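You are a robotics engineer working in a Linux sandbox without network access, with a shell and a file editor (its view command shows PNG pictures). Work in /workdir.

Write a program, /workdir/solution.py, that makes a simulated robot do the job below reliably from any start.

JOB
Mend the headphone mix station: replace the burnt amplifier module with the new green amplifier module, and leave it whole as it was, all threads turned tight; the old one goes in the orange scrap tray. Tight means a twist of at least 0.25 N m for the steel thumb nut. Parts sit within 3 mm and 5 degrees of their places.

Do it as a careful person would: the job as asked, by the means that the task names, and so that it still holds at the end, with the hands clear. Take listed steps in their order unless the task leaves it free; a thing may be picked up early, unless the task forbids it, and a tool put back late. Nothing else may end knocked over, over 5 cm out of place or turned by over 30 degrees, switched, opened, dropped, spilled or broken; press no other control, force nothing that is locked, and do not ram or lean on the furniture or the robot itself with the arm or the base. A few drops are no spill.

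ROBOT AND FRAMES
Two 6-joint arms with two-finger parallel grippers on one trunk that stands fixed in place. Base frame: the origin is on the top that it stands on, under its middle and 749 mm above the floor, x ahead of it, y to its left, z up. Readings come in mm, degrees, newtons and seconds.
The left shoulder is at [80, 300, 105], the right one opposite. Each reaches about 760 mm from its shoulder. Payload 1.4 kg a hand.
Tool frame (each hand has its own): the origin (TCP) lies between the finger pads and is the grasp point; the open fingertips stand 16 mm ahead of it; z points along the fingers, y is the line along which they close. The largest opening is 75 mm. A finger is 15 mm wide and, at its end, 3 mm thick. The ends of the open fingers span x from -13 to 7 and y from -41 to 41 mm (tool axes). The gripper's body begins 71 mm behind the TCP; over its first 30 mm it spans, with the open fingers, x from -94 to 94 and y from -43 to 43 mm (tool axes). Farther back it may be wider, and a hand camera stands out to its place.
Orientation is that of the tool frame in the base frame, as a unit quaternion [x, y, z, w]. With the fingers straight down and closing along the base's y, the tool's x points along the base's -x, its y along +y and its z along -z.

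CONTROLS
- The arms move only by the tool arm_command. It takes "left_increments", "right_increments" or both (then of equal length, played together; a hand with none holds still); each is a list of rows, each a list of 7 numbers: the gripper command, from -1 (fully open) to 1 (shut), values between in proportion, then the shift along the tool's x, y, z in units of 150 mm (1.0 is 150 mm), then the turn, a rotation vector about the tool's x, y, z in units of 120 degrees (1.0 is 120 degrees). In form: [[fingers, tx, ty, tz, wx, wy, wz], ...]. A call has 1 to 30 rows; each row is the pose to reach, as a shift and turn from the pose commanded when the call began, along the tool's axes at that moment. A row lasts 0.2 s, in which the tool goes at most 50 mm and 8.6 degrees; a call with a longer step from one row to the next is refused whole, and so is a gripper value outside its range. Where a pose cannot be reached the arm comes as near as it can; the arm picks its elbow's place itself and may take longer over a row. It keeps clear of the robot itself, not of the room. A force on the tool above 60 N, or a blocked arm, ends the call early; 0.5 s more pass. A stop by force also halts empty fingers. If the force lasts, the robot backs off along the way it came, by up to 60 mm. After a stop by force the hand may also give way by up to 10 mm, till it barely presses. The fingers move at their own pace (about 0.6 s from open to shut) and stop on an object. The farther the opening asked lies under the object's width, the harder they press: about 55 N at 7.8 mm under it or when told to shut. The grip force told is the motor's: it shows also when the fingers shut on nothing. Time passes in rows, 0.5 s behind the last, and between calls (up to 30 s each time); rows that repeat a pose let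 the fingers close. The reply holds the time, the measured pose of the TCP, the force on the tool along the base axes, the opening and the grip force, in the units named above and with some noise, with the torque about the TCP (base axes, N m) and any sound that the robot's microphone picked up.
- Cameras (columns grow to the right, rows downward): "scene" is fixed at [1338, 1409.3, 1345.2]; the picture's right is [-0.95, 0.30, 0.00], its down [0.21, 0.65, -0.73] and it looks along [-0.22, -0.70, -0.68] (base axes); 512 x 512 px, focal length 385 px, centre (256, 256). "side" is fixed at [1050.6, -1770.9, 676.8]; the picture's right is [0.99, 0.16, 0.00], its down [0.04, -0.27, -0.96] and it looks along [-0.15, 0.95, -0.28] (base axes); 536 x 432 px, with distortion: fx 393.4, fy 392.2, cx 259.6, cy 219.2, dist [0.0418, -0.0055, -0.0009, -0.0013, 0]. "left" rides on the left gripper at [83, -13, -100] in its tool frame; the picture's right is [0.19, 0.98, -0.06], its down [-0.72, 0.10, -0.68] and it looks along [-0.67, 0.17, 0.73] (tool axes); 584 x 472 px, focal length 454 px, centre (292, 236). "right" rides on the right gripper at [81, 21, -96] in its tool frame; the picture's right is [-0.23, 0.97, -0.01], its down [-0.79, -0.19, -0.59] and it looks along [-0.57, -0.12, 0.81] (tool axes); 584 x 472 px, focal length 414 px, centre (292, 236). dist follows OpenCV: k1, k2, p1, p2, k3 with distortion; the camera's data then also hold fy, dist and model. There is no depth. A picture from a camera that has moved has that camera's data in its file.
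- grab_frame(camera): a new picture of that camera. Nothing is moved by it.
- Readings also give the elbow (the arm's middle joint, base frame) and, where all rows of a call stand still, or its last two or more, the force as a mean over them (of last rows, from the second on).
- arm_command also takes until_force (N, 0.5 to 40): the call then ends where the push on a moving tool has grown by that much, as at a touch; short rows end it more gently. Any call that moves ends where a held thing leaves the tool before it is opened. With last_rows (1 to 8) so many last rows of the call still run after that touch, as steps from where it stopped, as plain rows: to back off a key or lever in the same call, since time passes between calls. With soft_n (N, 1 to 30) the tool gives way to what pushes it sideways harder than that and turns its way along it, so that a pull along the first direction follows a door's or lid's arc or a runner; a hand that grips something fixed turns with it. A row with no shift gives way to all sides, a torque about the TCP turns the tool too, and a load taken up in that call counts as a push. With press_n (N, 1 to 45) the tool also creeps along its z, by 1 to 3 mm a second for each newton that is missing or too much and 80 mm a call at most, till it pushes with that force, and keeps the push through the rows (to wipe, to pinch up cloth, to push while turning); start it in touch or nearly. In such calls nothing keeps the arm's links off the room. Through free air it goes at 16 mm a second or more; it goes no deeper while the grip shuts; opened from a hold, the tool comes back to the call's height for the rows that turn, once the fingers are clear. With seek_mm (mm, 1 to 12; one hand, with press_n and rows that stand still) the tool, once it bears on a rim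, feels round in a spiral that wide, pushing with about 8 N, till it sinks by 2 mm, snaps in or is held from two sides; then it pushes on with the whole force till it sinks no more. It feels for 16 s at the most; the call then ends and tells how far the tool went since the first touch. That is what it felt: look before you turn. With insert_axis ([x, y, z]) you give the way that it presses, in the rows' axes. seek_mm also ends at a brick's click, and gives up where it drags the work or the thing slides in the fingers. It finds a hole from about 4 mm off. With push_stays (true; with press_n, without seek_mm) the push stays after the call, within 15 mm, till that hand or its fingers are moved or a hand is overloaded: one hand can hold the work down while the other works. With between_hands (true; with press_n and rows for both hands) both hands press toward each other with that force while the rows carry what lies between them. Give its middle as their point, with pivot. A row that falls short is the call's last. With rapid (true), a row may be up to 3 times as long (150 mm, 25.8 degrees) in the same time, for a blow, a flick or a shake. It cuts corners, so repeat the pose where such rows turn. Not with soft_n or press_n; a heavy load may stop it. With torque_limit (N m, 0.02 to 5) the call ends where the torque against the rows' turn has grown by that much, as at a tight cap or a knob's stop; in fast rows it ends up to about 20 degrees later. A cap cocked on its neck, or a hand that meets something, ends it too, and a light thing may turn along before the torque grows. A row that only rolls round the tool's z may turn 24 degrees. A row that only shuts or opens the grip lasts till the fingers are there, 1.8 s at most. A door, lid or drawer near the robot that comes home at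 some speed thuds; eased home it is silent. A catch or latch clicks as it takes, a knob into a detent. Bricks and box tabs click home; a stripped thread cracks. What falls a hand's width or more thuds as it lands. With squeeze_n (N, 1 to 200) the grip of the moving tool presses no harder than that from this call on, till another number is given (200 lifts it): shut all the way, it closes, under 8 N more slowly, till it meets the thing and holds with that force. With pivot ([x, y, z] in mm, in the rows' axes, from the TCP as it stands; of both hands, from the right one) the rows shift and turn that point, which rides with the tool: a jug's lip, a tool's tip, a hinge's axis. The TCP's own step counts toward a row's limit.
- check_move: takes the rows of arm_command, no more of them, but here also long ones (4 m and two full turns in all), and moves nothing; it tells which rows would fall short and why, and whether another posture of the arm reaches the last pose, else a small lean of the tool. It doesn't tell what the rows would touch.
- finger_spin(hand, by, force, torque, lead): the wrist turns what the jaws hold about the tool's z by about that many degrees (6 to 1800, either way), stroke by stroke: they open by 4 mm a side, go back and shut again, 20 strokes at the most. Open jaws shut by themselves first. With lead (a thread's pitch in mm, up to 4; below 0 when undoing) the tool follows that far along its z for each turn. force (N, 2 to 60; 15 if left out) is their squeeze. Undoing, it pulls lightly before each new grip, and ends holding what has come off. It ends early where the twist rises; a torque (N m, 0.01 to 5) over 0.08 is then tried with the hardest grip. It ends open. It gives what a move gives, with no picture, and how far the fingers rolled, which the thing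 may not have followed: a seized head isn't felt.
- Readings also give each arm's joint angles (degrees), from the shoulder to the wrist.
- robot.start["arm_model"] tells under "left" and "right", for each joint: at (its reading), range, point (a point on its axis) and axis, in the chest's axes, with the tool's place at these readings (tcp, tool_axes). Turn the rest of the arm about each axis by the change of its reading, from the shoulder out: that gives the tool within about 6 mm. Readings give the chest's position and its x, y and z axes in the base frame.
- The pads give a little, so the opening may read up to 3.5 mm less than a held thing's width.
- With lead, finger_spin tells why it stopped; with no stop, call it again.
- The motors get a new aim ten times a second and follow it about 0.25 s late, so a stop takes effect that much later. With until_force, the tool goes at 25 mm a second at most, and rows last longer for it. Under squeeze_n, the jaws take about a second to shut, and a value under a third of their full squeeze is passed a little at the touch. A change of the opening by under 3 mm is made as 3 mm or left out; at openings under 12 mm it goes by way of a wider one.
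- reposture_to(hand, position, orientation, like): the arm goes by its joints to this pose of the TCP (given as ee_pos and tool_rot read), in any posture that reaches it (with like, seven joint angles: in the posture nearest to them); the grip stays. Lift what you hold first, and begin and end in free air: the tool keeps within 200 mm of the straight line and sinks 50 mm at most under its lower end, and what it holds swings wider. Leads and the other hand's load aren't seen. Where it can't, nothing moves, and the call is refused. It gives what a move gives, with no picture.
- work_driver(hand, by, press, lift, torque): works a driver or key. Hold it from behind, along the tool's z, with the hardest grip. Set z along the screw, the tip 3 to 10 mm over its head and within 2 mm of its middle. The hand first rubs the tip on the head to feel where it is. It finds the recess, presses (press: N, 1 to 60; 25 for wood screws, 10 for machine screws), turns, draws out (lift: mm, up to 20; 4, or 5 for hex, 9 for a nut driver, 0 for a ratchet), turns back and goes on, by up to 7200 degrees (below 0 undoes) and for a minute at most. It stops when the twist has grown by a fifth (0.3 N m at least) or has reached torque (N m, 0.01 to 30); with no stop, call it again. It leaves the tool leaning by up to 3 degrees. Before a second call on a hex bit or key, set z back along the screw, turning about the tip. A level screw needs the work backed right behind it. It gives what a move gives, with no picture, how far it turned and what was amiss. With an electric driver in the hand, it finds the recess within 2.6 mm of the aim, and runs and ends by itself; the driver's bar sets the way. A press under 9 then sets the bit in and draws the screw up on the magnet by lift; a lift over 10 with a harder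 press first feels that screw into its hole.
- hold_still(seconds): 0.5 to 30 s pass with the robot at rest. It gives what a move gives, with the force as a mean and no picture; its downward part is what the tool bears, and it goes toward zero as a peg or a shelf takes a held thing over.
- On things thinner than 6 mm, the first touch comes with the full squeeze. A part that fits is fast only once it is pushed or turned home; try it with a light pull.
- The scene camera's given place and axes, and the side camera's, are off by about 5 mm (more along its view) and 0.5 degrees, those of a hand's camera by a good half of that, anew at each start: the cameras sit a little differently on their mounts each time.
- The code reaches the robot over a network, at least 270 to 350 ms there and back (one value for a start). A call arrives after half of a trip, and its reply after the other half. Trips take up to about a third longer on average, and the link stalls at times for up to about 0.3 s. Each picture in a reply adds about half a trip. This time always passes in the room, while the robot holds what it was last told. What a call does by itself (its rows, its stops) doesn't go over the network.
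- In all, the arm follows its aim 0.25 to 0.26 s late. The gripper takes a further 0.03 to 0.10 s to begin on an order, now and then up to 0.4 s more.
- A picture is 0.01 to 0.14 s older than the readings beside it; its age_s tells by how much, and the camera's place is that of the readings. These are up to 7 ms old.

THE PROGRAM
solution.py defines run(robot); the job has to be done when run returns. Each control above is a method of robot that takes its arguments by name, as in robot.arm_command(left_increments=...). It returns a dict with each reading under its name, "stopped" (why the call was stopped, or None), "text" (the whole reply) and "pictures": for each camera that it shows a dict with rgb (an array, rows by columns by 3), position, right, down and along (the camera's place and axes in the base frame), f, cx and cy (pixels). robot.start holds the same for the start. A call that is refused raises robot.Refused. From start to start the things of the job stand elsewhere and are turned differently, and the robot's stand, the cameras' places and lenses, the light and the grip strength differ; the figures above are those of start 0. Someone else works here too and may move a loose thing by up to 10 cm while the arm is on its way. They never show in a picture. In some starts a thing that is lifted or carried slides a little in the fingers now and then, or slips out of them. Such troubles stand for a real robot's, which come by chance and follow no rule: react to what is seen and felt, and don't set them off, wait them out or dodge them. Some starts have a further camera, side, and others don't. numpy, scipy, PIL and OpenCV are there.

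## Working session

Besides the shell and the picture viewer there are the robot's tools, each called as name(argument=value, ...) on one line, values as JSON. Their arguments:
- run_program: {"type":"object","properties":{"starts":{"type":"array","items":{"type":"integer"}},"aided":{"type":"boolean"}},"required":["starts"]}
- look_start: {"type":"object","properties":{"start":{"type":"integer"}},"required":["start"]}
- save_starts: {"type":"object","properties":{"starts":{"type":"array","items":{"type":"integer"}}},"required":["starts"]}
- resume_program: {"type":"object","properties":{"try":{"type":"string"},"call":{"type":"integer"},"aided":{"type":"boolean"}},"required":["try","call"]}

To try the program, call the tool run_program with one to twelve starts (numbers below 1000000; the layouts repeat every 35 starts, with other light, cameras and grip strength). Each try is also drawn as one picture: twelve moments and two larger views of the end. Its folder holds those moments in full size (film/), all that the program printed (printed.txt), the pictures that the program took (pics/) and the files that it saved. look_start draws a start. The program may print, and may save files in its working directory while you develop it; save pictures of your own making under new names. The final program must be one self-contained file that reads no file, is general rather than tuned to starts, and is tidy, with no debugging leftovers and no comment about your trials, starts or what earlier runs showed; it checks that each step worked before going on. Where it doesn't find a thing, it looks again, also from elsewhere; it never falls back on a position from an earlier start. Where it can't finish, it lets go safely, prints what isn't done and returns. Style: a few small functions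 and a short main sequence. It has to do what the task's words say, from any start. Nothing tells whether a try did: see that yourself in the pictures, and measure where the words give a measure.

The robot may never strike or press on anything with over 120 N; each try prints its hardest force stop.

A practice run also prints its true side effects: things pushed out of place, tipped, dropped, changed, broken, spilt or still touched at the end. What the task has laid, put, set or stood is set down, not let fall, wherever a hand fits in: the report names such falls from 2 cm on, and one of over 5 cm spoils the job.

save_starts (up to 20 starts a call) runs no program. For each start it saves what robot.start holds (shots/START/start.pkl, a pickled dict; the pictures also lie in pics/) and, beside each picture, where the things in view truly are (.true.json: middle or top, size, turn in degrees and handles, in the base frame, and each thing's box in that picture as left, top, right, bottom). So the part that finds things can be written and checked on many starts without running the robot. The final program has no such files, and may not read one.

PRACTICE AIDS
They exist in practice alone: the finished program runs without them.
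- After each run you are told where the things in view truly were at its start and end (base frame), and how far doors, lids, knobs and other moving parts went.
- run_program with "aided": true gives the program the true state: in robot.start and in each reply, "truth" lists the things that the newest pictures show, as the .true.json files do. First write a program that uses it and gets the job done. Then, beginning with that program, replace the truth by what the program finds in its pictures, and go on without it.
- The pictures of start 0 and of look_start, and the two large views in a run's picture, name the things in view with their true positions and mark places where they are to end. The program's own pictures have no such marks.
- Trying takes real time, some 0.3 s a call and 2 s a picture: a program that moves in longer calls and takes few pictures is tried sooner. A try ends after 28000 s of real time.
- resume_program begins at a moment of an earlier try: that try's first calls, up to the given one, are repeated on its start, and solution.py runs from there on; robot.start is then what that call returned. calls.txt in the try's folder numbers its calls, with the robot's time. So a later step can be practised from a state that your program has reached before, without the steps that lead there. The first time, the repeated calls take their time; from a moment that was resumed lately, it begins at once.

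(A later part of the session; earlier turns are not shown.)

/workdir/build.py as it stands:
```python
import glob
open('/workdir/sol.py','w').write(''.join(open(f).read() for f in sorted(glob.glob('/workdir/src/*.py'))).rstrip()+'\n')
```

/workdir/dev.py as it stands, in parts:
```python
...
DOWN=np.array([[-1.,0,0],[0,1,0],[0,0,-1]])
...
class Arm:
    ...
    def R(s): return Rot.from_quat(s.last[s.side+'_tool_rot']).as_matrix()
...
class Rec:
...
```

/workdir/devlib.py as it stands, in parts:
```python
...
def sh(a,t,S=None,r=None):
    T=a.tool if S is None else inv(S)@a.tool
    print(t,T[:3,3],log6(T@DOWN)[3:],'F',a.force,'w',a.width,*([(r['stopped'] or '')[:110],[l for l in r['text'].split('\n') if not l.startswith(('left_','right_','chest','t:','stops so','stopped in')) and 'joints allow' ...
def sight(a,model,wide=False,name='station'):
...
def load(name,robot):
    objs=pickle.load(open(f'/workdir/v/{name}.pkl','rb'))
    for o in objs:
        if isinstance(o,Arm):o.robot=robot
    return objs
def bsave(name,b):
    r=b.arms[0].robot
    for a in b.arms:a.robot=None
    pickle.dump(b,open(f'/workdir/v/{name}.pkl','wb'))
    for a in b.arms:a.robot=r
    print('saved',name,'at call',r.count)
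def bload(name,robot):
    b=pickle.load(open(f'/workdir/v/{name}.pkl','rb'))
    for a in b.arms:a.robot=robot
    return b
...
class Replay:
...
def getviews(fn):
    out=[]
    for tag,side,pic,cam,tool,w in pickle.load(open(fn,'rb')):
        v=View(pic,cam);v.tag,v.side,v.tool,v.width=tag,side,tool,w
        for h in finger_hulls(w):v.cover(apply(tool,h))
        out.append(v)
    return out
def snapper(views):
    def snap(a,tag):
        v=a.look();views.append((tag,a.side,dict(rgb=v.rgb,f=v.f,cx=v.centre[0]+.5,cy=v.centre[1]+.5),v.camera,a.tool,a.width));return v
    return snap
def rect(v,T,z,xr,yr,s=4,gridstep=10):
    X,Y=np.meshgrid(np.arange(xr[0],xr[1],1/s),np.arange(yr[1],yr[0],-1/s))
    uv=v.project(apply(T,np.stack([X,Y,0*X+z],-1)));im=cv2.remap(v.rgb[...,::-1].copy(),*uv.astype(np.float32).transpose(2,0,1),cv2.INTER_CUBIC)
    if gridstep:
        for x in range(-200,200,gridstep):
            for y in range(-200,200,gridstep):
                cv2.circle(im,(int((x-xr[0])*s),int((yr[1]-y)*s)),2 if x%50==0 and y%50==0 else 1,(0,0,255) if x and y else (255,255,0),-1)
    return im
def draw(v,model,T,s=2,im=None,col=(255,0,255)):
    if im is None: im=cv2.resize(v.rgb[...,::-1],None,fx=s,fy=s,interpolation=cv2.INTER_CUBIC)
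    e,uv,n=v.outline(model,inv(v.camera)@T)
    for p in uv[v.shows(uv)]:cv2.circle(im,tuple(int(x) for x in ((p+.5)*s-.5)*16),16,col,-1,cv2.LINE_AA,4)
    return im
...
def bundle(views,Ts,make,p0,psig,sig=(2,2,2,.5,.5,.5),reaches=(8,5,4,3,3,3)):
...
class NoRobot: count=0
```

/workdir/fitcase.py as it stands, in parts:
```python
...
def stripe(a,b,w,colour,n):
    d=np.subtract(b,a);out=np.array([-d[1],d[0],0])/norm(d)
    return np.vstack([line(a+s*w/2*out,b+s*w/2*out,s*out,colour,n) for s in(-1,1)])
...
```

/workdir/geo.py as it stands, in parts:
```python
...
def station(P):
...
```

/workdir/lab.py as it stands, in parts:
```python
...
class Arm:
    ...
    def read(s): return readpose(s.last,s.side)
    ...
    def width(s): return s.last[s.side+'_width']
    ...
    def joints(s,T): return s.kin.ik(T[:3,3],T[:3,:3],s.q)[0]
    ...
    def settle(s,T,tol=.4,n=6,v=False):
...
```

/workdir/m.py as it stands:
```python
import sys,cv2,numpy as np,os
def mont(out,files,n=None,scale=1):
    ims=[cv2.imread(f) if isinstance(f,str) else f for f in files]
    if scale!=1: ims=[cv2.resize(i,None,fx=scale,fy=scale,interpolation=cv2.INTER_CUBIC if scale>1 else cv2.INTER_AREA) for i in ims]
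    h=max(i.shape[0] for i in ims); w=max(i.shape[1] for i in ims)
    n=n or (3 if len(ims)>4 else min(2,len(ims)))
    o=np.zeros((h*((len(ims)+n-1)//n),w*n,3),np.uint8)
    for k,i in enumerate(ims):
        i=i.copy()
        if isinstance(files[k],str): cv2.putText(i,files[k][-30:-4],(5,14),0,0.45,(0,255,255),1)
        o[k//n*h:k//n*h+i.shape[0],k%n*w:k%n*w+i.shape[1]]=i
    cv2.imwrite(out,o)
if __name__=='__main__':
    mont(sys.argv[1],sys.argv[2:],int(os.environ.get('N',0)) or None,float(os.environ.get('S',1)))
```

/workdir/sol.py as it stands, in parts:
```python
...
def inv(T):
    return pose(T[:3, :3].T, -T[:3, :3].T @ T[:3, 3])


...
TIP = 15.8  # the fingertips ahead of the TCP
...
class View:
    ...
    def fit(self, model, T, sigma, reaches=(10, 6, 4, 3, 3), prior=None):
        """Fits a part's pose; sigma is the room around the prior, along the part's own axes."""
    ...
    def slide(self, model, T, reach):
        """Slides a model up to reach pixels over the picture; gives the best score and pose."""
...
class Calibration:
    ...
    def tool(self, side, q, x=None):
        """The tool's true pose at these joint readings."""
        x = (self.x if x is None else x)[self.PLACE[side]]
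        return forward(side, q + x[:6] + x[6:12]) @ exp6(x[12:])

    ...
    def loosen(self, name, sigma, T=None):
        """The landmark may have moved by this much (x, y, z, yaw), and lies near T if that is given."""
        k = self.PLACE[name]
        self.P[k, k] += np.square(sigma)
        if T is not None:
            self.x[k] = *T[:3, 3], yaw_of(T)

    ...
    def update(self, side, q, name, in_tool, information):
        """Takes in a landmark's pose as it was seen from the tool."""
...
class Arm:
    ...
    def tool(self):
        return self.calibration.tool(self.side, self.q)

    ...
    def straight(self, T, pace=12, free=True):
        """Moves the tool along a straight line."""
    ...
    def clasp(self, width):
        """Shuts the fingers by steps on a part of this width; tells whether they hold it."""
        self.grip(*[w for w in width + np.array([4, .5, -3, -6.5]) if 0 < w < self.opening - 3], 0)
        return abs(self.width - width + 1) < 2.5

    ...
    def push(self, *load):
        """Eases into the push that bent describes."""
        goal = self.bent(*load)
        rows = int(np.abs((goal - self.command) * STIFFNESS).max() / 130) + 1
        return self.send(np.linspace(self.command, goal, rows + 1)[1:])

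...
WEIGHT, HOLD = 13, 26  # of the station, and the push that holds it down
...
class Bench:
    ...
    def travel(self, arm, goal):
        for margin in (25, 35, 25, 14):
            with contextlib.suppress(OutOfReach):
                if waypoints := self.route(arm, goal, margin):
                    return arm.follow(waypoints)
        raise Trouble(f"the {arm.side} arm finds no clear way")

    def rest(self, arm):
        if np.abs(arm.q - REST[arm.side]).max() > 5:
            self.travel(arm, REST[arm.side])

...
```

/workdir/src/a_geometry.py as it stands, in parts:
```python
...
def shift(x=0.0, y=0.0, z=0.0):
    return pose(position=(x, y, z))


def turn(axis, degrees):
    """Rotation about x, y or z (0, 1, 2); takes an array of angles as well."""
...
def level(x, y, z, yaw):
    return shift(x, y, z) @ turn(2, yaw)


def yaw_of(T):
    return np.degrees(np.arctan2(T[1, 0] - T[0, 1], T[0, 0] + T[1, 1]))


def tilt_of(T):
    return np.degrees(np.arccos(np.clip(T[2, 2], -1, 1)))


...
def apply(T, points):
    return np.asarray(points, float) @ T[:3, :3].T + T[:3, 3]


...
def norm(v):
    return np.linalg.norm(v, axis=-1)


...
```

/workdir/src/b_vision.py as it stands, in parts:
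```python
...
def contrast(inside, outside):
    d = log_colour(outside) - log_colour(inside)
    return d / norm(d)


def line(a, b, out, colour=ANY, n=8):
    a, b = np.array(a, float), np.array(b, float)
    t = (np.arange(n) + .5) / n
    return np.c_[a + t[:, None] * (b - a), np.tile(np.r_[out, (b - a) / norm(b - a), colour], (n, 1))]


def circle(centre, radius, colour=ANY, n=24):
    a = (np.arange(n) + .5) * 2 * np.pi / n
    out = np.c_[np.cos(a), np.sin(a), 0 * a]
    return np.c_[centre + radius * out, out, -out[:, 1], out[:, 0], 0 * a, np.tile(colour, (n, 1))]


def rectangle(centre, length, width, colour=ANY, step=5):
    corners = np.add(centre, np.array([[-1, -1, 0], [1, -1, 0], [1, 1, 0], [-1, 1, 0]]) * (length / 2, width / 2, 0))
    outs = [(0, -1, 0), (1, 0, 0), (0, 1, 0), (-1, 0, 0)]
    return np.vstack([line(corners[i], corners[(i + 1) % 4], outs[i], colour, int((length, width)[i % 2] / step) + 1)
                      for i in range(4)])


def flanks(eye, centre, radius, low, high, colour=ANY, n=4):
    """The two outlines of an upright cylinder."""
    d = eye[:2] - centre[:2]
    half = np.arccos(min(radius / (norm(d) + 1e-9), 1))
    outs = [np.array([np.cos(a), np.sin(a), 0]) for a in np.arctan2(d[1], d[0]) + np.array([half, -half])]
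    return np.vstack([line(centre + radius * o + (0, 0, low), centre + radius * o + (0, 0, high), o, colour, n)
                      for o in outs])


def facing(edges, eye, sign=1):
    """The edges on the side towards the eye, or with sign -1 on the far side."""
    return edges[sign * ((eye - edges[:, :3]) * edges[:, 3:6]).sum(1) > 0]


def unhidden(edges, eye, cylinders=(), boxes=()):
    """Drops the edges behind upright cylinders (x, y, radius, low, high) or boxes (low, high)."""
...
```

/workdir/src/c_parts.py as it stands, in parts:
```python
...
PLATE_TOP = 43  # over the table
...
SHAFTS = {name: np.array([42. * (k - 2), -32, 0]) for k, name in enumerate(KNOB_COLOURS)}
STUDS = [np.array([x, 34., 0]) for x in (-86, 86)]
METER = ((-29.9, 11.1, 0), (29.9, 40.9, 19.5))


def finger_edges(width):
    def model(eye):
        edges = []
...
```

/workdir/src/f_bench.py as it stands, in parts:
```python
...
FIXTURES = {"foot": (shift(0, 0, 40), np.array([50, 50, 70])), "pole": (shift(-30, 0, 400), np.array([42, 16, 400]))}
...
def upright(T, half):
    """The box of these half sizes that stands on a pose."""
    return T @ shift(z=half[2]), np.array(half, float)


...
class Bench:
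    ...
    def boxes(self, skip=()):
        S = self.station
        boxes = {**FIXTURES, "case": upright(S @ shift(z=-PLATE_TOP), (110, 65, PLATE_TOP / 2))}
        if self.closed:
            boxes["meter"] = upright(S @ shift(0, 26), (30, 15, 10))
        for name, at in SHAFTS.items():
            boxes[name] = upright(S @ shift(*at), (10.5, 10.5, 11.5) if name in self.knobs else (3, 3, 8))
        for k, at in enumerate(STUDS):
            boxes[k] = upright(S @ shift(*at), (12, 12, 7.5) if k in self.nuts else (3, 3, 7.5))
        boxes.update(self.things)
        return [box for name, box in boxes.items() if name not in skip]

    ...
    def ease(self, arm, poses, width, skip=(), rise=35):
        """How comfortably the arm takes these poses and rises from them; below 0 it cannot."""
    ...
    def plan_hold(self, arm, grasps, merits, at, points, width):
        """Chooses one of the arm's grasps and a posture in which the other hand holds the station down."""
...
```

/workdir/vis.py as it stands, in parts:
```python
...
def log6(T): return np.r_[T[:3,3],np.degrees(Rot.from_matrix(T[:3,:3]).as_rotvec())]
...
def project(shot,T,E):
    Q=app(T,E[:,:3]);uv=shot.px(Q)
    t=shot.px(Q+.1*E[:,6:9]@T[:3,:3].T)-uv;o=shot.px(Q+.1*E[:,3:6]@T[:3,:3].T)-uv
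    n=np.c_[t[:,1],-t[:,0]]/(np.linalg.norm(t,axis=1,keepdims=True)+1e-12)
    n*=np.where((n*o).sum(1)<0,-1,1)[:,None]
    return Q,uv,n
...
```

View /workdir/v/o.png

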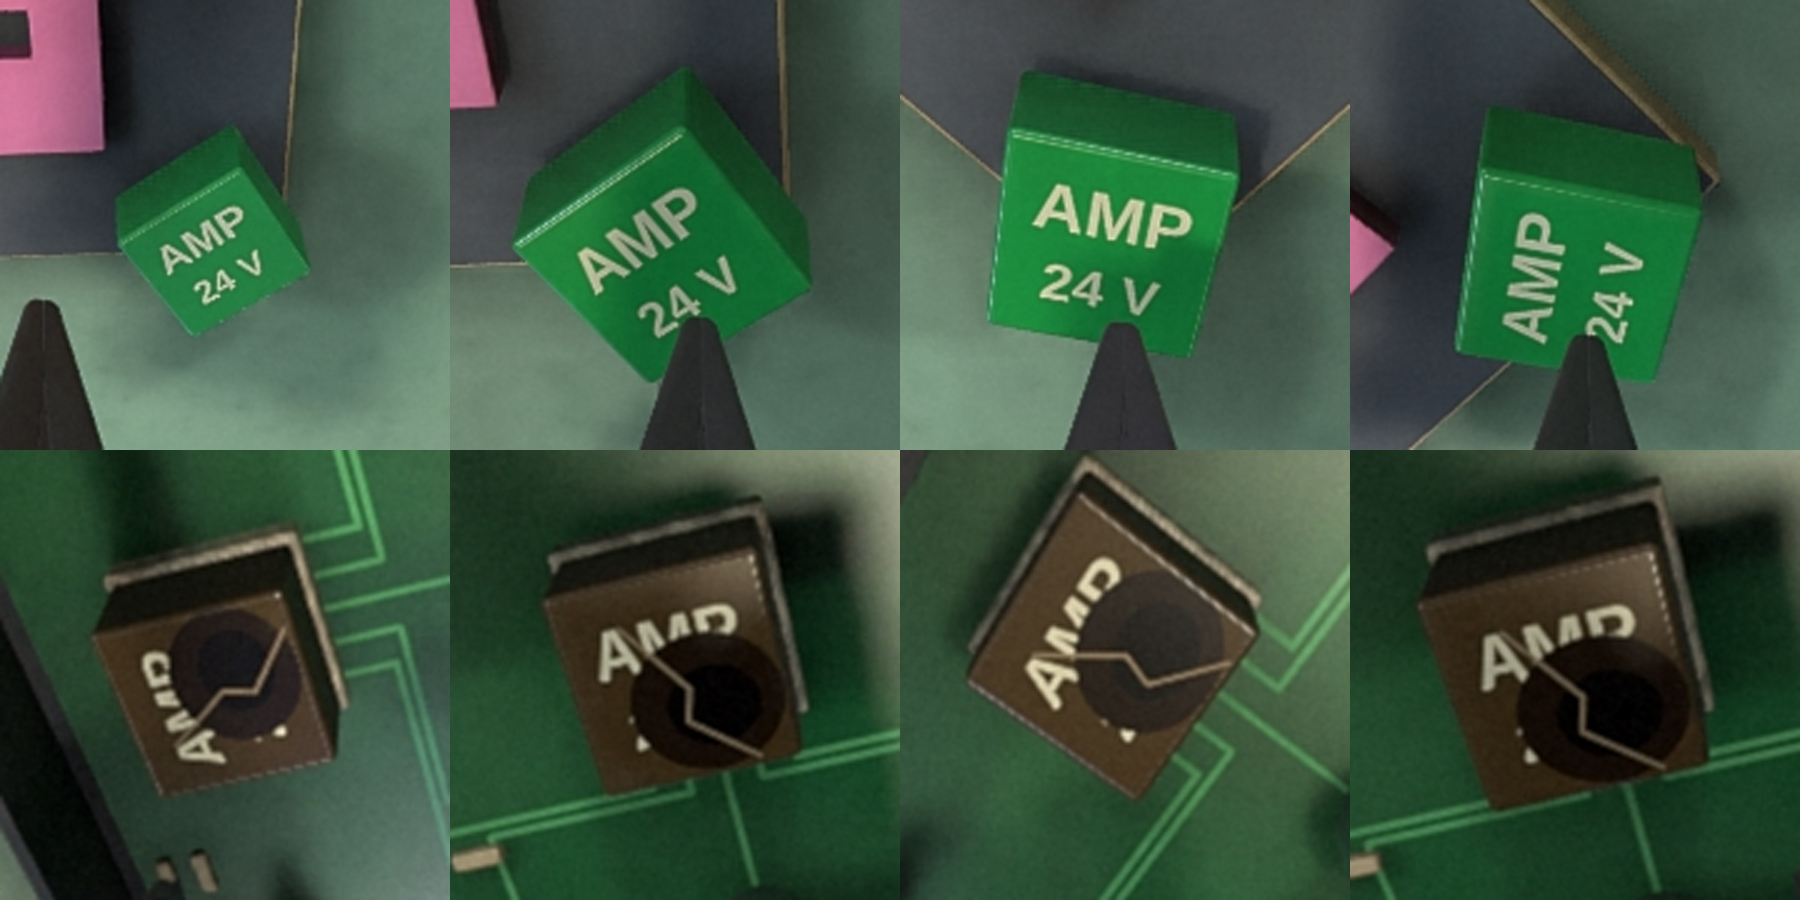

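```bash
cd /workdir && ls runs/022_start0 runs/030_start0; cat runs/022_start0/printed.txt | cut -c1-220 | head -60; cat exp_nut.py; ls runs/*/solution.py runs/*/*.py 2>/dev/null | head
```

```text
runs/022_start0:
calls.txt
film.png
printed.txt
rec.pkl
solution.py

runs/030_start0:
calls.txt
film
film.png
pics
printed.txt
rec.pkl
solution.py
up [ -1.64 -11.21   1.74] [-0.62  0.15 -0.2 ] F [-0.8  9.2 -1.6] w 0.0
touch [ 0.68  0.84 -0.77] [ 0.54 -0.54 -0.34] F [-3.2 -5.3  8.1] w 0.0
push [-7.28 -7.11 -4.87] [-0.37  0.62 -1.83] F [ 1.3 -0.2 24.3] w 0.0  
15 [ 81.52 -32.21  23.26] [  -0.23    0.61 -120.15] F [ -0.4   2.4 -17.2] w 19.9  
19 [ 81.44 -32.32  23.56] [  -0.23    0.61 -120.15] F [  1.6   3.8 -18.4] w 19.9  
23 [ 83.92 -33.59  59.28] [   1.4    -4.15 -119.95] F [-1.2 -0.3 -1.5] w 19.9  ['heard: pop']
set [-0.77 -0.28 -0.49] [-0.09 -0.06 -0.03] F [0.6 0.2 4.2] w 19.9
saved knobs_off at call 178
Traceback (most recent call last):
  File "solution.py", line 24, in run
    b.travel(R,R.joints(G(25)));S=sight(R,M);R.straight(G(0));S=sight(R,M);R.settle(G(0));sh(R,'nut',S@shift(*at))
                                             ~~~~~~~~~~^^^^^^
  File "/workdir/sol.py", line 570, in straight
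    self.follow(waypoints, pace, free)
    ~~~~~~~~~~~^^^^^^^^^^^^^^^^^^^^^^^
  File "/workdir/sol.py", line 544, in follow
    reply = self.send(path[1:] + self.lag[:, 0] + .9 * self.lag[:, 1] * way)
  File "/workdir/sol.py", line 524, in send
    raise OutOfReach(f"the {self.side} arm cannot reach")
sol.OutOfReach: the right arm cannot reach
import sys,os; sys.path.insert(0,'/workdir')
from devlib import *
def run(robot):
    robot=Rec(robot);robot.count=157;b=bload('white',robot);L,R=b.arms;g,H=b.tmp;S=b.station;name='white';spot=(400,-200)
    G=lambda z:b.station@shift(z=z)@g
    up=shift(z=26)@H
    b.travel(L,L.joints(up));sh(L,'up',up@DOWN);L.straight(shift(z=-5)@H,free=False);qh=L.q;sh(L,'touch',H@DOWN)
    r=L.push(HOLD,qh,TIP);sh(L,'push',H@DOWN,r)
    q=R.q;z0=R.tool[2,3]
    for f in (15,19,23,27):
        r=R.push(-f,q,0,True);sh(R,f,S,r)
        if 'pop' in r['text'] or r['stopped']:break
    else: return
    R.straight(G(30));b.knobs.discard(name);R.load=np.array([[0,0,9,13.]])
    L.push(0,qh);L.straight(up);b.rest(L)
    P=shift(*spot,b.table+20)@turn(2,0)@DOWN
    b.travel(R,R.joints(shift(z=25)@P));R.straight(shift(z=-5)@P,free=False);sh(R,'set',P@DOWN)
    R.follow([R.q]);R.grip(34);R.load=None;b.notes[name]=(g,R.tool);R.straight(shift(z=30)@P);R.look()
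    b.things[name]=upright(shift(*spot,b.table),(11,11,11))
    bsave('knobs_off',b)
    for k,at in enumerate(STUDS):
        M=plate_edges(b.knobs,b.nuts)
        G=lambda z:b.station@shift(*at)@shift(z=22+z)@turn(2,-85)@DOWN
        b.travel(R,R.joints(G(25)));S=sight(R,M);R.straight(G(0));S=sight(R,M);R.settle(G(0));sh(R,'nut',S@shift(*at))
        bsave('nut',b)
        for i in range(2):
            r=R.call('finger_spin',hand='right',by=-720,force=40,lead=-1);R.lose_command();sh(R,'spin',S@shift(*at),r);R.look()
        break
runs/004_start1/solution.py
runs/004_start1/solution.py
runs/005_start1/solution.py
runs/005_start1/solution.py
runs/006_start1/solution.py
runs/006_start1/solution.py
runs/007_start1/solution.py
runs/007_start1/solution.py
runs/008_start1/solution.py
runs/008_start1/solution.py
```

```bash
cd /workdir && python - <<'E'
import re
s=open('src/b_vision.py').read()
s=s.replace('''def flanks(''','''def stripe(a, b, width, colour, n):
    """The two edges of a level line of this width."""
    out = np.cross((0, 0, 1), np.subtract(b, a)) / norm(np.subtract(b, a))
    return np.vstack([line(a + s * width / 2 * out, b + s * width / 2 * out, s * out, colour, n) for s in (-1, 1)])


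def flanks(''')
open('src/b_vision.py','w').write(s)
s=open('src/c_parts.py').read()
s=s.replace('''METER = ((-29.9, 11.1, 0), (29.9, 40.9, 19.5))
''','''METER = ((-29.9, 11.1, 0), (29.9, 40.9, 19.5))
BOARD = -30.3  # the circuit board's top
SOCKET = np.array([0, 24., -6])  # the top of a seated module
WALLS = [((-110, y, -43), (110, y + 3, -4)) for y in (-65, 62)] + [((x, -65, -43), (x + 3, 65, -4)) for x in (-110, 107)]
''')
s=s.rstrip()+'''


def case_edges():
    """The open case: rim, tracks, resistors, potentiometers and studs."""
    track, resistor = (contrast(colour, (30, 85, 40)) for colour in ((90, 170, 100), (170, 150, 110)))
    fixed = [rectangle((0, 0, -3), 219, 129.3, step=6), rectangle((0, 0, -3), 213.8, 123.8, step=9)]
    for s in (-1, 1):
        fixed += [stripe((s * 14, -1.05, BOARD), (s * 83, -1.05, BOARD), 1.47, track, 12),
                  stripe((s * 8, -3.46, BOARD), (s * 38, -3.46, BOARD), 1.47, track, 4)]
        fixed += [rectangle((s * x, y, -27.8), 8.5, 2.6, resistor) for x in (45, 60) for y in (51.85, 44.9, -5.8)]
    fixed += [stripe((x, -22, BOARD), (x, -8 if abs(x) == 42 else -2, BOARD), 1.47, track, 5) for x, _, _ in SHAFTS.values()]
    fixed = np.vstack(fixed + [circle(at + (0, 0, -7.94), 8.7, n=16) for at in SHAFTS.values()])
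    solids = [(*at[:2], *size) for at in SHAFTS.values() for size in ((8.8, -30, -8.8), (3, -8, 13))]
    solids += [(*at[:2], 6, -30, -3) for at in STUDS]

    def model(eye):
        edges = [fixed] + [facing(circle(at + (0, 0, 6.9), 2.1, n=10), eye, -1) for at in STUDS]
        for at in SHAFTS.values():
            edges += [facing(circle(at + (0, 0, 15.4), 2.2, n=10), eye, -1), flanks(eye, at, 3.4, -6, 0, n=2)]
        return unhidden(np.vstack(edges), eye, solids, WALLS + [((-17, 7, -30), (17, 41, -6))])
    return model


'''
open('src/c_parts.py','w').write(s)
s=open('src/f_bench.py').read()
s=s.replace('''        boxes = {**FIXTURES, "case": upright(S @ shift(z=-PLATE_TOP), (110, 65, PLATE_TOP / 2))}
        if self.closed:
            boxes["meter"] = upright(S @ shift(0, 26), (30, 15, 10))
''','''        solids = {"case": ((-110, -65, -PLATE_TOP), (110, 65, 0 if self.closed else BOARD))}
        if self.closed:
            solids["meter"] = METER
        else:
            solids["module"] = SOCKET - (15, 15, 24), SOCKET + (15, 15, 0)
            solids.update({f"wall {k}": wall for k, wall in enumerate(WALLS)})
            solids.update({f"post {k}": (at - (8, 8, 30), at + (8, 8, -6)) for k, at in enumerate([*SHAFTS.values(), *STUDS])})
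        boxes = {name: (S @ shift(*np.add(*ends) / 2), np.subtract(*ends[::-1]) / 2) for name, ends in solids.items()}
''').replace("boxes.update(self.things)","boxes.update(FIXTURES | self.things)")
open('src/f_bench.py','w').write(s)
E
python build.py; cat > t2.py <<'E'
from devlib import *
b=bload('open',NoRobot());L,R=b.arms
print(b.closed)
b.calibration.loosen('station',[2,2,.2,1])
S=b.station
G=S@shift(*SOCKET)@shift(z=3)@turn(2,np.arange(0,360,90))@DOWN
m=b.ease(R,G,42,['module']);print(m,R.joints(G))
pts=[(s*x,y,BOARD) for s in(-1,1) for x,y in((96,8),(80,10),(62,15),(62,30),(50,20))]
r=b.plan_hold(R,G[m>0],m[m>0],SOCKET,pts,42);print(r,b.why)
E
python t2.py
```

```text
False
[ 12.43 -99.     4.41  14.32] [[  40.52  -12.2   136.57   53.4    -0.31  -47.13]
 [  40.2   -28.78  146.65   59.62   -0.14 -137.45]
 [  15.73  -24.69  144.59   57.46   -0.51  108.08]
 [  23.13   -9.77  134.68   52.75   -0.57   25.48]]
(np.float64(63.04186563552224), array([[  -1.  ,    0.1 ,    0.  ,  210.05],
       [   0.1 ,    1.  ,   -0.  , -220.78],
       [  -0.  ,    0.  ,   -1.  ,   32.53],
       [   0.  ,    0.  ,    0.  ,    1.  ]]), array([[   0.93,    0.25,   -0.26,  235.68],
       [   0.11,   -0.88,   -0.46, -135.15],
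       [  -0.34,    0.41,   -0.85,   20.84],
       [   0.  ,    0.  ,    0.  ,    1.  ]])) (np.float64(22.61895313750108), np.float64(31.596372065499374), np.float64(19.19047619047619), array([ 80. ,  10. , -30.3]), np.float64(32.0))
```

```bash
cd /workdir && cat > solution.py <<'E'
import sys,os; sys.path.insert(0,'/workdir')
from devlib import *
def run(robot):
    robot=Rec(robot);robot.count=479;b=bload('open',robot);L,R=b.arms;views=[];snap=snapper(views)
    b.calibration.loosen('station',[2,2,.2,1]);M=case_edges()
    S=sight(R,M,True)
    G=S@shift(*SOCKET)@shift(z=4)@turn(2,np.arange(0,360,90))@DOWN
    m=b.ease(R,G,42,['module'])
    pts=[(s*x,y,BOARD) for s in(-1,1) for x,y in((96,8),(80,10),(62,15),(62,30),(50,20))]
    _,g,H=b.plan_hold(R,G[m>0],m[m>0],SOCKET,pts,42);print(b.why);g=inv(S)@g;h=inv(S)@H
    b.rest(R)
    b.travel(L,L.joints(shift(z=60)@H));S=sight(L,M,True);b.rest(L)
    G=lambda z:b.station@shift(z=z)@g
    b.travel(R,R.joints(G(35)));sight(R,M);R.settle(G(30),2);R.straight(G(0));sight(R,M);R.settle(G(0));sh(R,'at',b.station);snap(R,'at')
    print(R.clasp(30));sh(R,'clasp',b.station);snap(R,'clasp')
    H=b.station@h;up=shift(z=45)@H
    b.travel(L,L.joints(up));L.settle(up,3);sh(L,'up',up@DOWN);L.straight(shift(z=-5)@H,free=False);qh=L.q;sh(L,'touch',H@DOWN)
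    r=L.push(HOLD,qh,TIP);sh(L,'push',H@DOWN,r)
    q=R.q;S=b.station
    for f in (5,9,13,17,21,25):
        r=R.push(-f,q,0,True);sh(R,f,S,r)
        if 'pop' in r['text'] or r['stopped'] or R.tool[2,3]>G(14)[2,3]:break
    R.straight(G(35));R.load=np.array([[0,0,14,20.]]);snap(R,'out')
    L.push(0,qh);L.straight(up);snap(L,'watch');b.rest(L)
    b.tmp=g;bsave('modout',b);pickle.dump(views,open('/workdir/v/views_modout.pkl','wb'))
E
```

```text
(no output)
```

resume_program(try="runs/030_start0", call=479)

```text
start 0: the program ran to its end; ended at 1053 s after 33 calls; force stops 0; side effects: mix burnt is still touched; picture: runs/031_start0/film.png
truly, at the start (base frame, mm): mix station case middle [244.0, -215.0, 20.0], turned 85.0 degrees; mix station faceplate middle [244.0, -215.0, 42.0], turned 85.0 degrees; green amplifier module middle [336.0, 318.0, 12.0], turned 138.0 degrees; steel thumb nut middle [203.0, -298.0, 41.0], turned 85.0 degrees; steel thumb nut middle [218.0, -127.0, 41.0], turned 85.0 degrees; red level knob middle [269.0, -302.0, 46.0], turned 85.0 degrees; yellow level knob middle [273.0, -260.0, 46.0], turned 85.0 degrees; green level knob middle [276.0, -218.0, 46.0], turned 85.0 degrees; blue level knob middle [280.0, -176.0, 46.0], turned 85.0 degrees; white level knob middle [283.0, -134.0, 46.0], turned 85.0 degrees; orange scrap tray top [218.0, 227.0, 4.0], turned -89.0 degrees; grey spares board middle [255.0, 248.0, -1.0], turned 105.0 degrees; orange scrap tray middle [218.0, 227.0, 11.0], turned -89.0 degrees; blue album cassette middle [237.0, -356.0, -272.0], turned -172.0 degrees; black stylus scale middle [275.0, 219.0, -296.0], turned 98.0 degrees; pink polishing cloth middle [95.0, -600.0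, 9.0], its own corners [[110.0, -711.0, -8.0], [89.0, -618.0, -9.0], [3.0, -545.0, -9.0], [192.0, -581.0, -9.0]], 32% lying open
truly, at the end (base frame, mm): mix station case middle [242.0, -217.0, 20.0], turned 87.0 degrees; mix station faceplate middle [289.0, -435.0, 2.0], turned 2.0 degrees; green amplifier module middle [336.0, 318.0, 12.0], turned 138.0 degrees; steel thumb nut middle [222.0, -388.0, 6.0], turned -42.0 degrees; steel thumb nut middle [352.0, -79.0, -2.0], turned 165.0 degrees; red level knob middle [414.0, -293.0, 2.0], turned 91.0 degrees; yellow level knob middle [413.0, -339.0, 2.0], turned -178.0 degrees; green level knob middle [416.0, -389.0, 2.0], turned -178.0 degrees; blue level knob middle [411.0, -239.0, 2.0], turned 168.0 degrees; white level knob middle [408.0, -188.0, 2.0], turned 122.0 degrees; burnt amplifier module middle [218.0, -215.0, 48.0], turned 87.0 degrees; orange scrap tray top [218.0, 227.0, 4.0], turned -89.0 degrees; grey spares board middle [255.0, 248.0, -1.0], turned 105.0 degrees; orange scrap tray middle [218.0, 227.0, 11.0], turned -89.0 degrees; yellow kids t-shirt middle [-21.0, 518.0, 22.0], its own corners (two of the hem, then the upper outer ends) [[58.0, 526.0, -8.0], [-13.0, 515.0, -8.0], [-74.0, 615.0, -8.0], [37.0, 444.0, -8.0]], the middle of its top edge [-105.0, 537.0, -5.0], 20% lying open; blue album cassette middle [237.0, -356.0, -272.0], turned -172.0 degrees
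sight 0.87 339 [-0.76  1.24 -0.11 -0.14 -0.16  0.28]
(np.float64(22.584196608031988), np.float64(31.60361219187363), np.float64(19.19047619047619), array([ 80. ,  10. , -30.3]), np.float64(32.0))
sight 0.79 251 [-1.39  1.56 -1.7   0.33  0.48  0.35]
at [ 0.41 24.12 -0.96] [ -0.14  -0.16 -90.27] F [0.3 0.  1.7] w 43.7
True
clasp [ 0.28 24.59 -1.47] [ -0.23  -0.06 -90.33] F [-0.9 -1.5  2.4] w 29.1
up [-2.26 -0.17 -2.32] [-0.22 -0.34  0.55] F [-1.7  3.  -2.6] w 0.0
touch [-0.61  2.82 -2.63] [ 0.41 -0.26  0.07] F [0.9 0.4 2.3] w 0.0
push [ -4.33  -9.97 -10.18] [-2.19 -0.08  0.89] F [-1.9 -0.8 22.9] w 0.0  
5 [-0.43 24.81 -0.68] [ -0.03   0.12 -90.44] F [ 2.9  1.4 -4.3] w 29.1  
9 [ 0.   25.61 -0.36] [  0.06   0.21 -90.21] F [-1.  -0.2 -8.6] w 29.1  
13 [-0.08 25.5  -0.16] [  0.06   0.21 -90.21] F [  0.2   0.9 -11.4] w 29.1  
17 [-0.64 25.29  1.18] [ -0.1    0.02 -90.09] F [  0.9   1.6 -12.4] w 29.1  
21 [ 0.34 22.67 17.7 ] [ -0.49  -1.35 -90.1 ] F [ 0.6  2.3 -3.6] w 29.1  ['heard: pop']
saved modout at call 512
```

```bash
cd /workdir && cat > t2.py <<'E'
from devlib import *
from m import mont
V=getviews('v/views_modout.pkl')
mont('v/o.png',[v.rgb[...,::-1] for v in V],2,1.5)
E
python t2.py
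```

```text
(no output)
```

View /workdir/v/o.png

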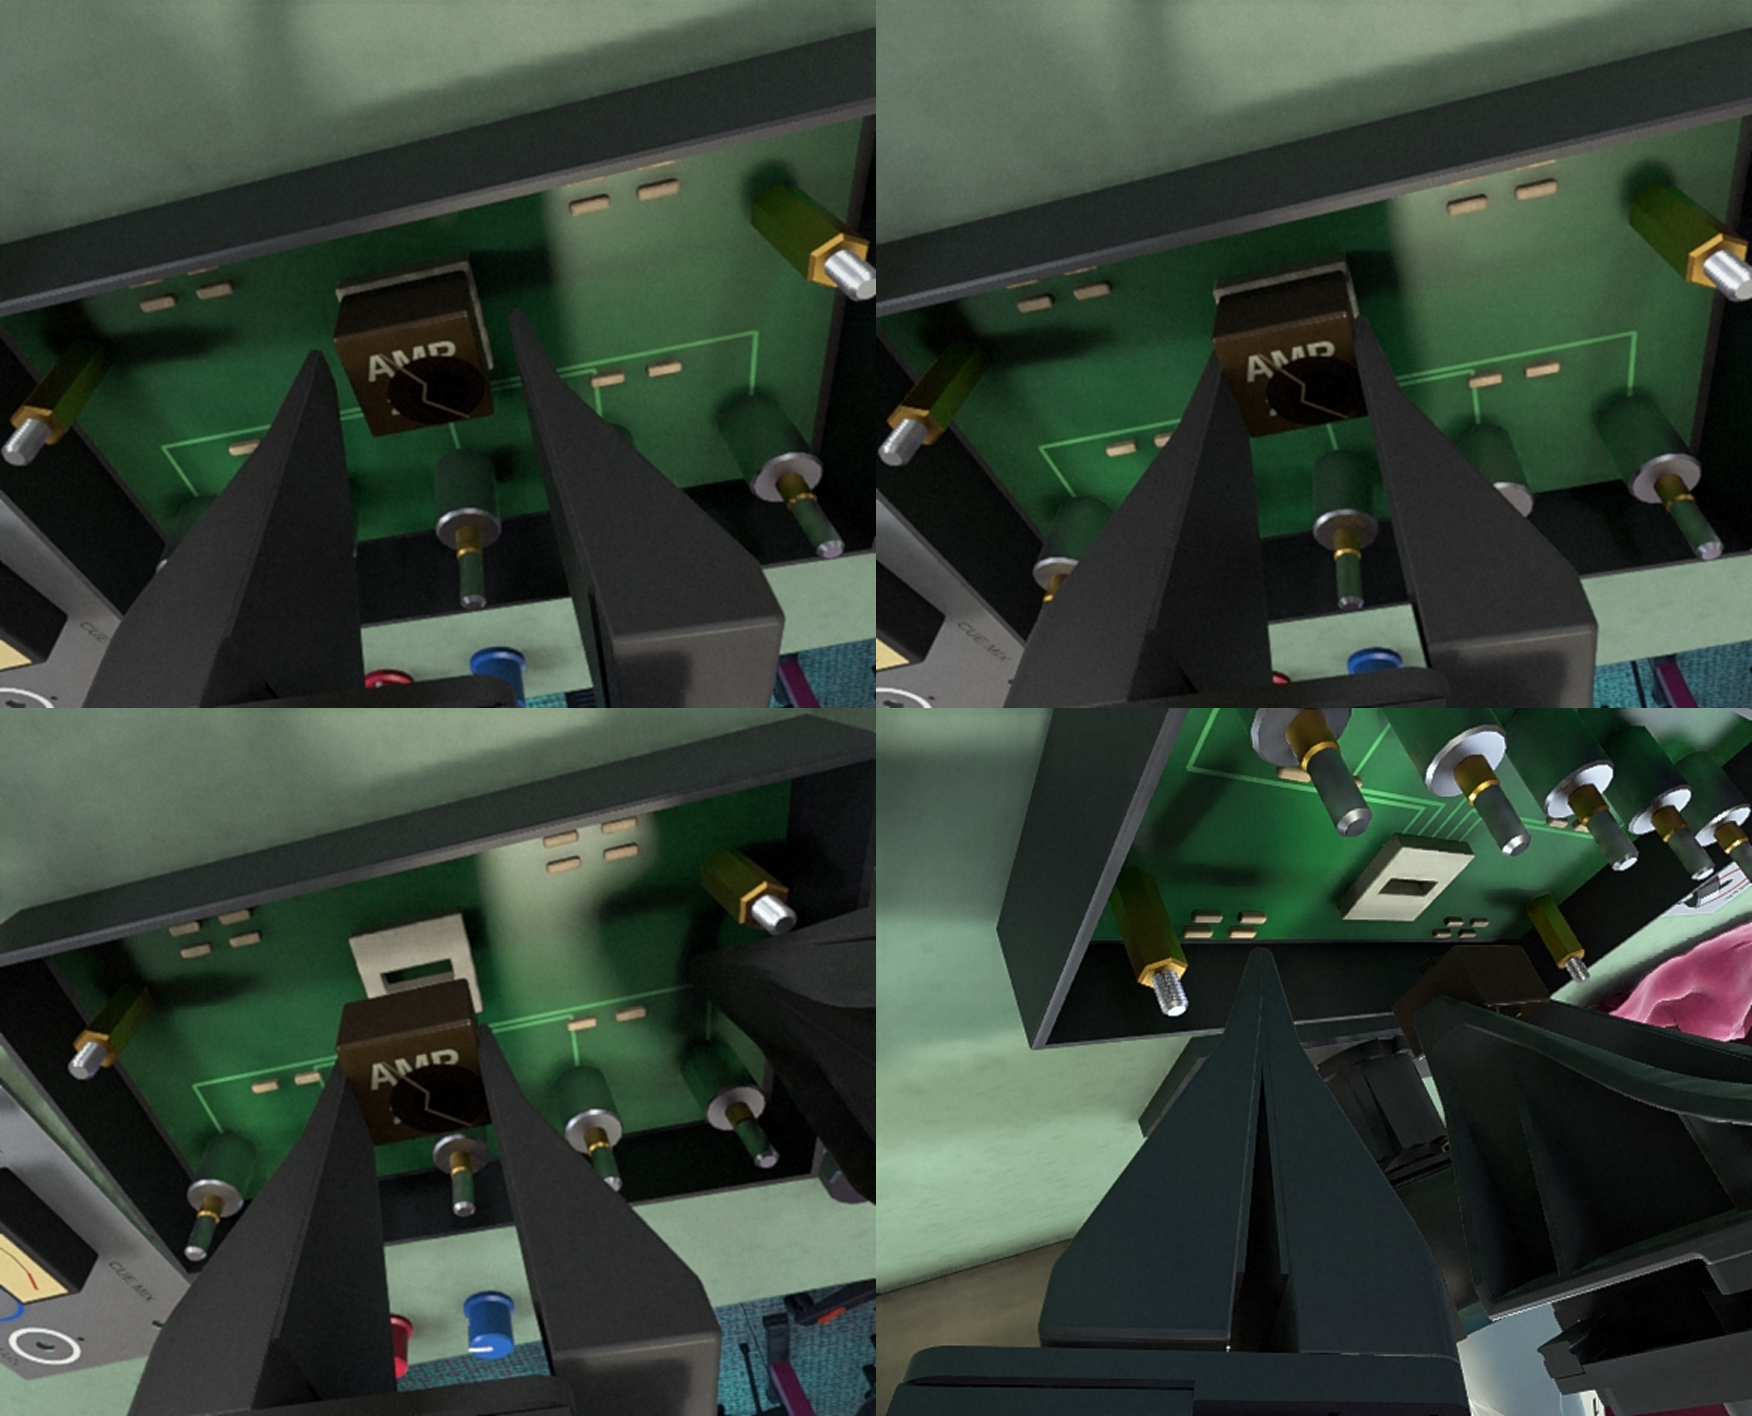

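```bash
cd /workdir && cat > t2.py <<'E'
from devlib import *
from m import mont
V=getviews('v/views_modout.pkl');b=bload('modout',NoRobot());M=case_edges()
ims=[]
for v in V[2:4]:
    m=v.fit(M,v.slide(M,b.station,30)[1],[10,10,10,5,5,5],(12,8,6,4,3,3));print(m.share,log6(inv(b.station)@m.T))
    ims.append(rect(v,m.T,-24,(-25,25),(-1,49),10,5))
def box(p):
    L,H,r=p
    def model(eye):
        e=[rectangle((0,0,0),L,L,step=3)]
        for k in range(4):
            R=turn(2,90*k)[:3,:3];ey=R.T@eye
            if ey[0]>L/2:
                e+=[line(R@(L/2,-13,-H),R@(L/2,13,-H),R@(0,0,-1),n=9)]
            if (ey[0]>L/2)!=(ey[1]>L/2):
                e+=[line(R@(r,r,-1),R@(r,r,1-H),R@(1,1,0),n=6)]
        return np.vstack(e)
    return model
W=getviews('v/views_open.pkl')[8:12]
T=level(336,318,24,138);Ts=[]
for v in W:
    m=v.fit(box([30,17,15]),v.slide(box([30,17,15]),T,60)[1],[10,10,10,2,2,10],(12,8,6,4,3,3));print(m.share,m.T[:3,3],yaw_of(m.T),tilt_of(m.T));Ts.append(m.T)
p,Ts=bundle(W,Ts,box,[29.6,17,15],[.01,3,1],(5,5,5,.5,.5,2))
for T in Ts:print(T[:3,3],yaw_of(T),tilt_of(T))
pickle.dump(Ts,open('v/Ts_mod.pkl','wb'))
ims+=[rect(v,T,0,(-16.7,16.7),(-16.7,16.7),15,5)[:500,:500] for v,T in zip(W,Ts)]
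mont('v/o.png',ims,3)
E
python t2.py
```

```text
0.7566137566137566 [0.28 0.84 0.04 0.17 0.03 0.16]
0.71875 [-0.22  0.04  0.41 -0.06  0.08  0.01]
0.9594594594594594 [339.15 315.49  18.8 ] 135.5511313241271 2.5908746490610284
0.9850746268656716 [339.04 316.74  17.98] 135.30790326669924 3.0236435362118868
0.9166666666666666 [338.44 316.99  17.69] 136.12200646316998 1.7663183780369356
0.9333333333333333 [339.18 315.2   20.13] 135.39073247099705 2.8232769889799383
p [29.6  17.43 14.68] 
sd [0.01 0.25 0.06] 
share [0.97 0.98 0.89 0.91]
[337.89 314.93  21.09] 135.75043344268 2.597900243958826
[338.1  316.66  19.63] 135.39053136249436 2.8574206809323295
[337.76 316.15  19.74] 136.2477188101247 1.6965904758651242
[338.55 315.68  21.54] 135.15053605031184 2.5241036359146682
```

View /workdir/v/o.png

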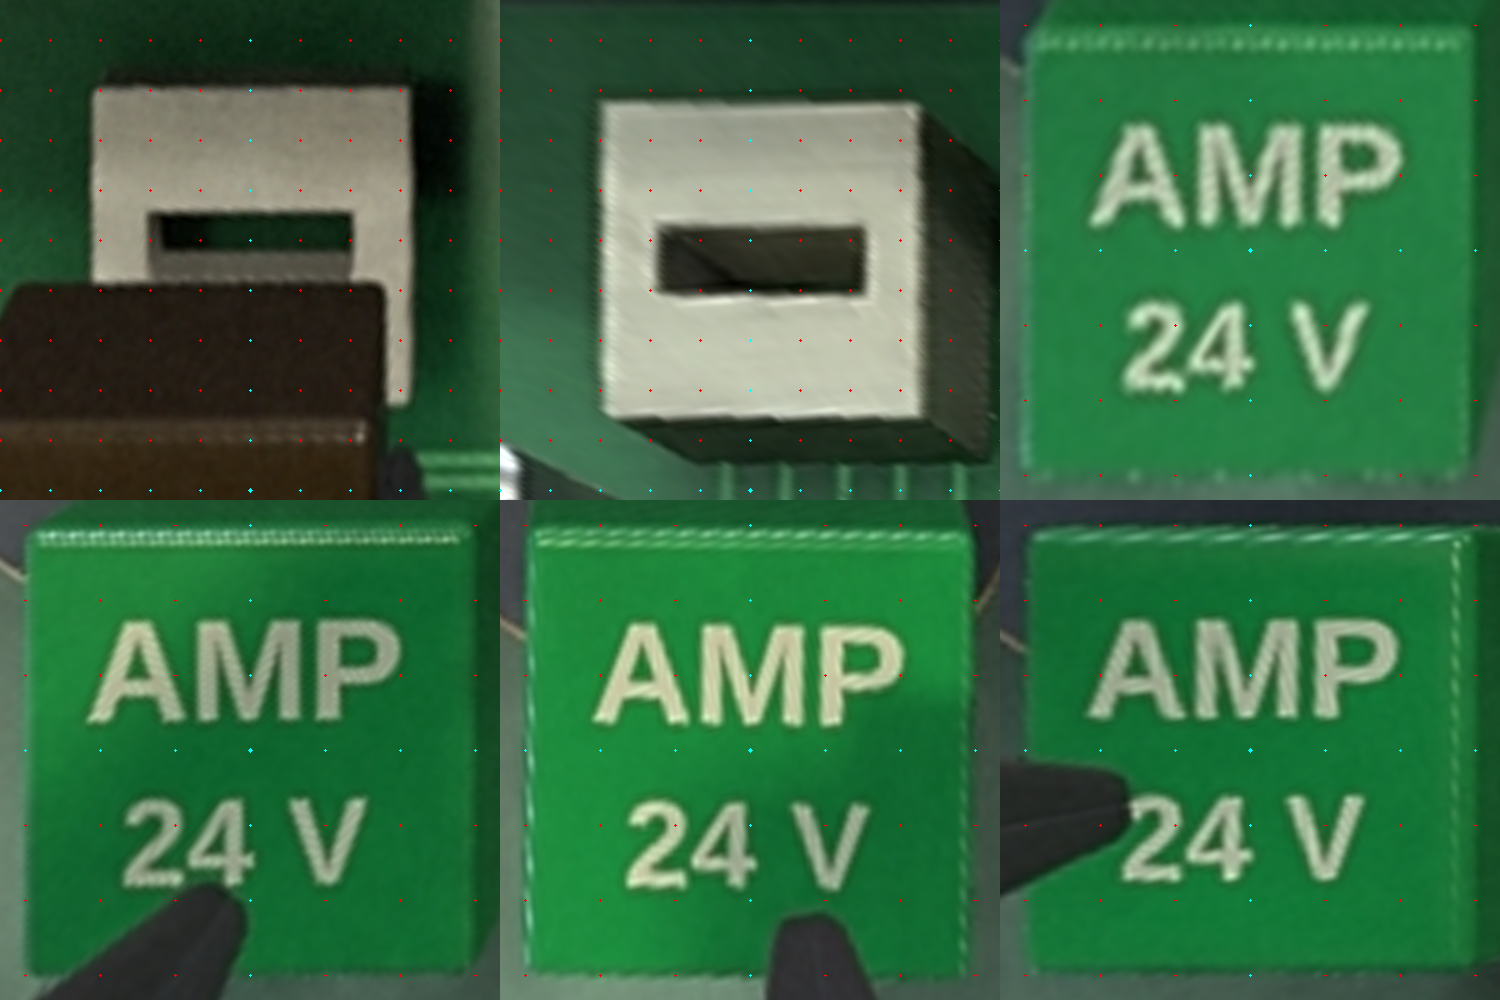

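```bash
cd /workdir && cat > fitmod.py <<'E'
from devlib import *
from m import mont
LET=[(-9.7,1.9,-7.6,8),(-4.9,1.9,-7,8),(-2.65,1.9,-2.65,8),(2.7,1.9,2.7,8),(5.4,1.9,5.4,8),(-1.7,7.4,-.3,2.6),(1.7,7.4,.3,2.6),(6,7.8,9,7.8),
 (-8,-8.7,-4.7,-8.7),(-.9,-9,-.9,-3.8),(3.3,-3.8,5,-8.6),(7.3,-3.8,5.6,-8.6)]
def make(p,n=12):
    L,H,r,sc,ox,oy,w,Lb=p;c=contrast((210,210,170),(30,130,55))
    text=np.vstack([stripe((sc*a+ox,sc*b+oy,0),(sc*c_+ox,sc*d+oy,0),w,c,2) for a,b,c_,d in LET[:n]])
    def model(eye):
        e=[text]
        for k in range(4):
            R=turn(2,90*k)[:3,:3];ey=R.T@eye
            if ey[0]>15: e+=[line(R@(Lb/2,-13,-H),R@(Lb/2,13,-H),R@(0,0,-1),n=9)]
            else: e+=[line(R@(L/2,-13,-.3),R@(L/2,13,-.3),R@(1,0,0),n=9)]
            if (ey[0]>15)!=(ey[1]>15):
                e+=[line(R@(r,r,-1.5),R@(r,r,-16),R@(1,1,0),n=6)]
        return np.vstack(e)
    return model
p0=[29.4,17.7,14.7,1,0,0,1.3,29.4]
if __name__=='__main__':
  W=getviews('v/views_open.pkl')[8:12];Ts=pickle.load(open('v/Ts_mod.pkl','rb'))
  p,Ts=bundle(W,Ts,make,p0,[.3,3,.01,.05,1,1,.5,.01],(5,5,5,1.5,1.5,2))
  for T in Ts:print(T[:3,3],yaw_of(T),tilt_of(T))
  ims=[]
  def crop(v,M,T):
    c=(v.project(apply(T,[(0,0,-6)]))[0]*3).astype(int);return draw(v,M,T,3)[max(c[1]-250,0):c[1]+250,c[0]-250:c[0]+250]
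  for v,T in list(zip(W,Ts))[:3]:
    m=v.fit(make(p),T,[10,10,10,10,10,10]);print(np.sqrt(np.diag(np.linalg.inv(m.information))));ims.append(crop(v,make(p),T))
  V=getviews('v/views_modout.pkl');b=bload('modout',NoRobot());M=case_edges()
  for v in V[:3]:
    S=v.fit(M,v.slide(M,b.station,30)[1],[10,10,10,5,5,5],(12,8,6,4,3,3)).T
    T=S@shift(*SOCKET) if v.tag!='out' else v.tool@h
    h=inv(v.tool)@T
    m=v.fit(make(p,2),T,[3,3,3,2,2,2],(6,4,3,3));print(m.share,m.count,log6(inv(T)@m.T));ims.append(crop(v,make(p,2),T))
  mont('v/o.png',ims,3)
E
python fitmod.py
```

```text
p [29.31 18.51 14.7   1.    0.    0.56  1.22 29.4 ] 
sd [0.17 0.32 0.01 0.01 0.09 0.15 0.06 0.01] 
share [0.92 0.96 0.92 0.9 ]
[337.89 315.    21.87] 135.48828535830594 2.3925518556619036
[338.17 316.67  20.05] 135.3772401180034 2.3929465857500696
[337.96 316.39  20.09] 136.14251082755533 1.9690712105217414
[338.72 315.62  21.81] 134.89475003484173 2.046083371091801
[0.28 0.59 0.96 1.01 0.66 0.55]
[0.22 0.23 0.47 0.58 0.51 0.39]
[0.07 0.3  0.49 0.72 0.77 0.47]
1.0 56 [-0.01 -0.4  -0.08  0.1  -0.4   0.13]
1.0 34 [ 0.24 -0.5  -0.35 -0.24  0.09 -0.04]
0.9705882352941176 33 [ 0.27 -0.4  -0.09 -0.26  0.19 -0.43]
```

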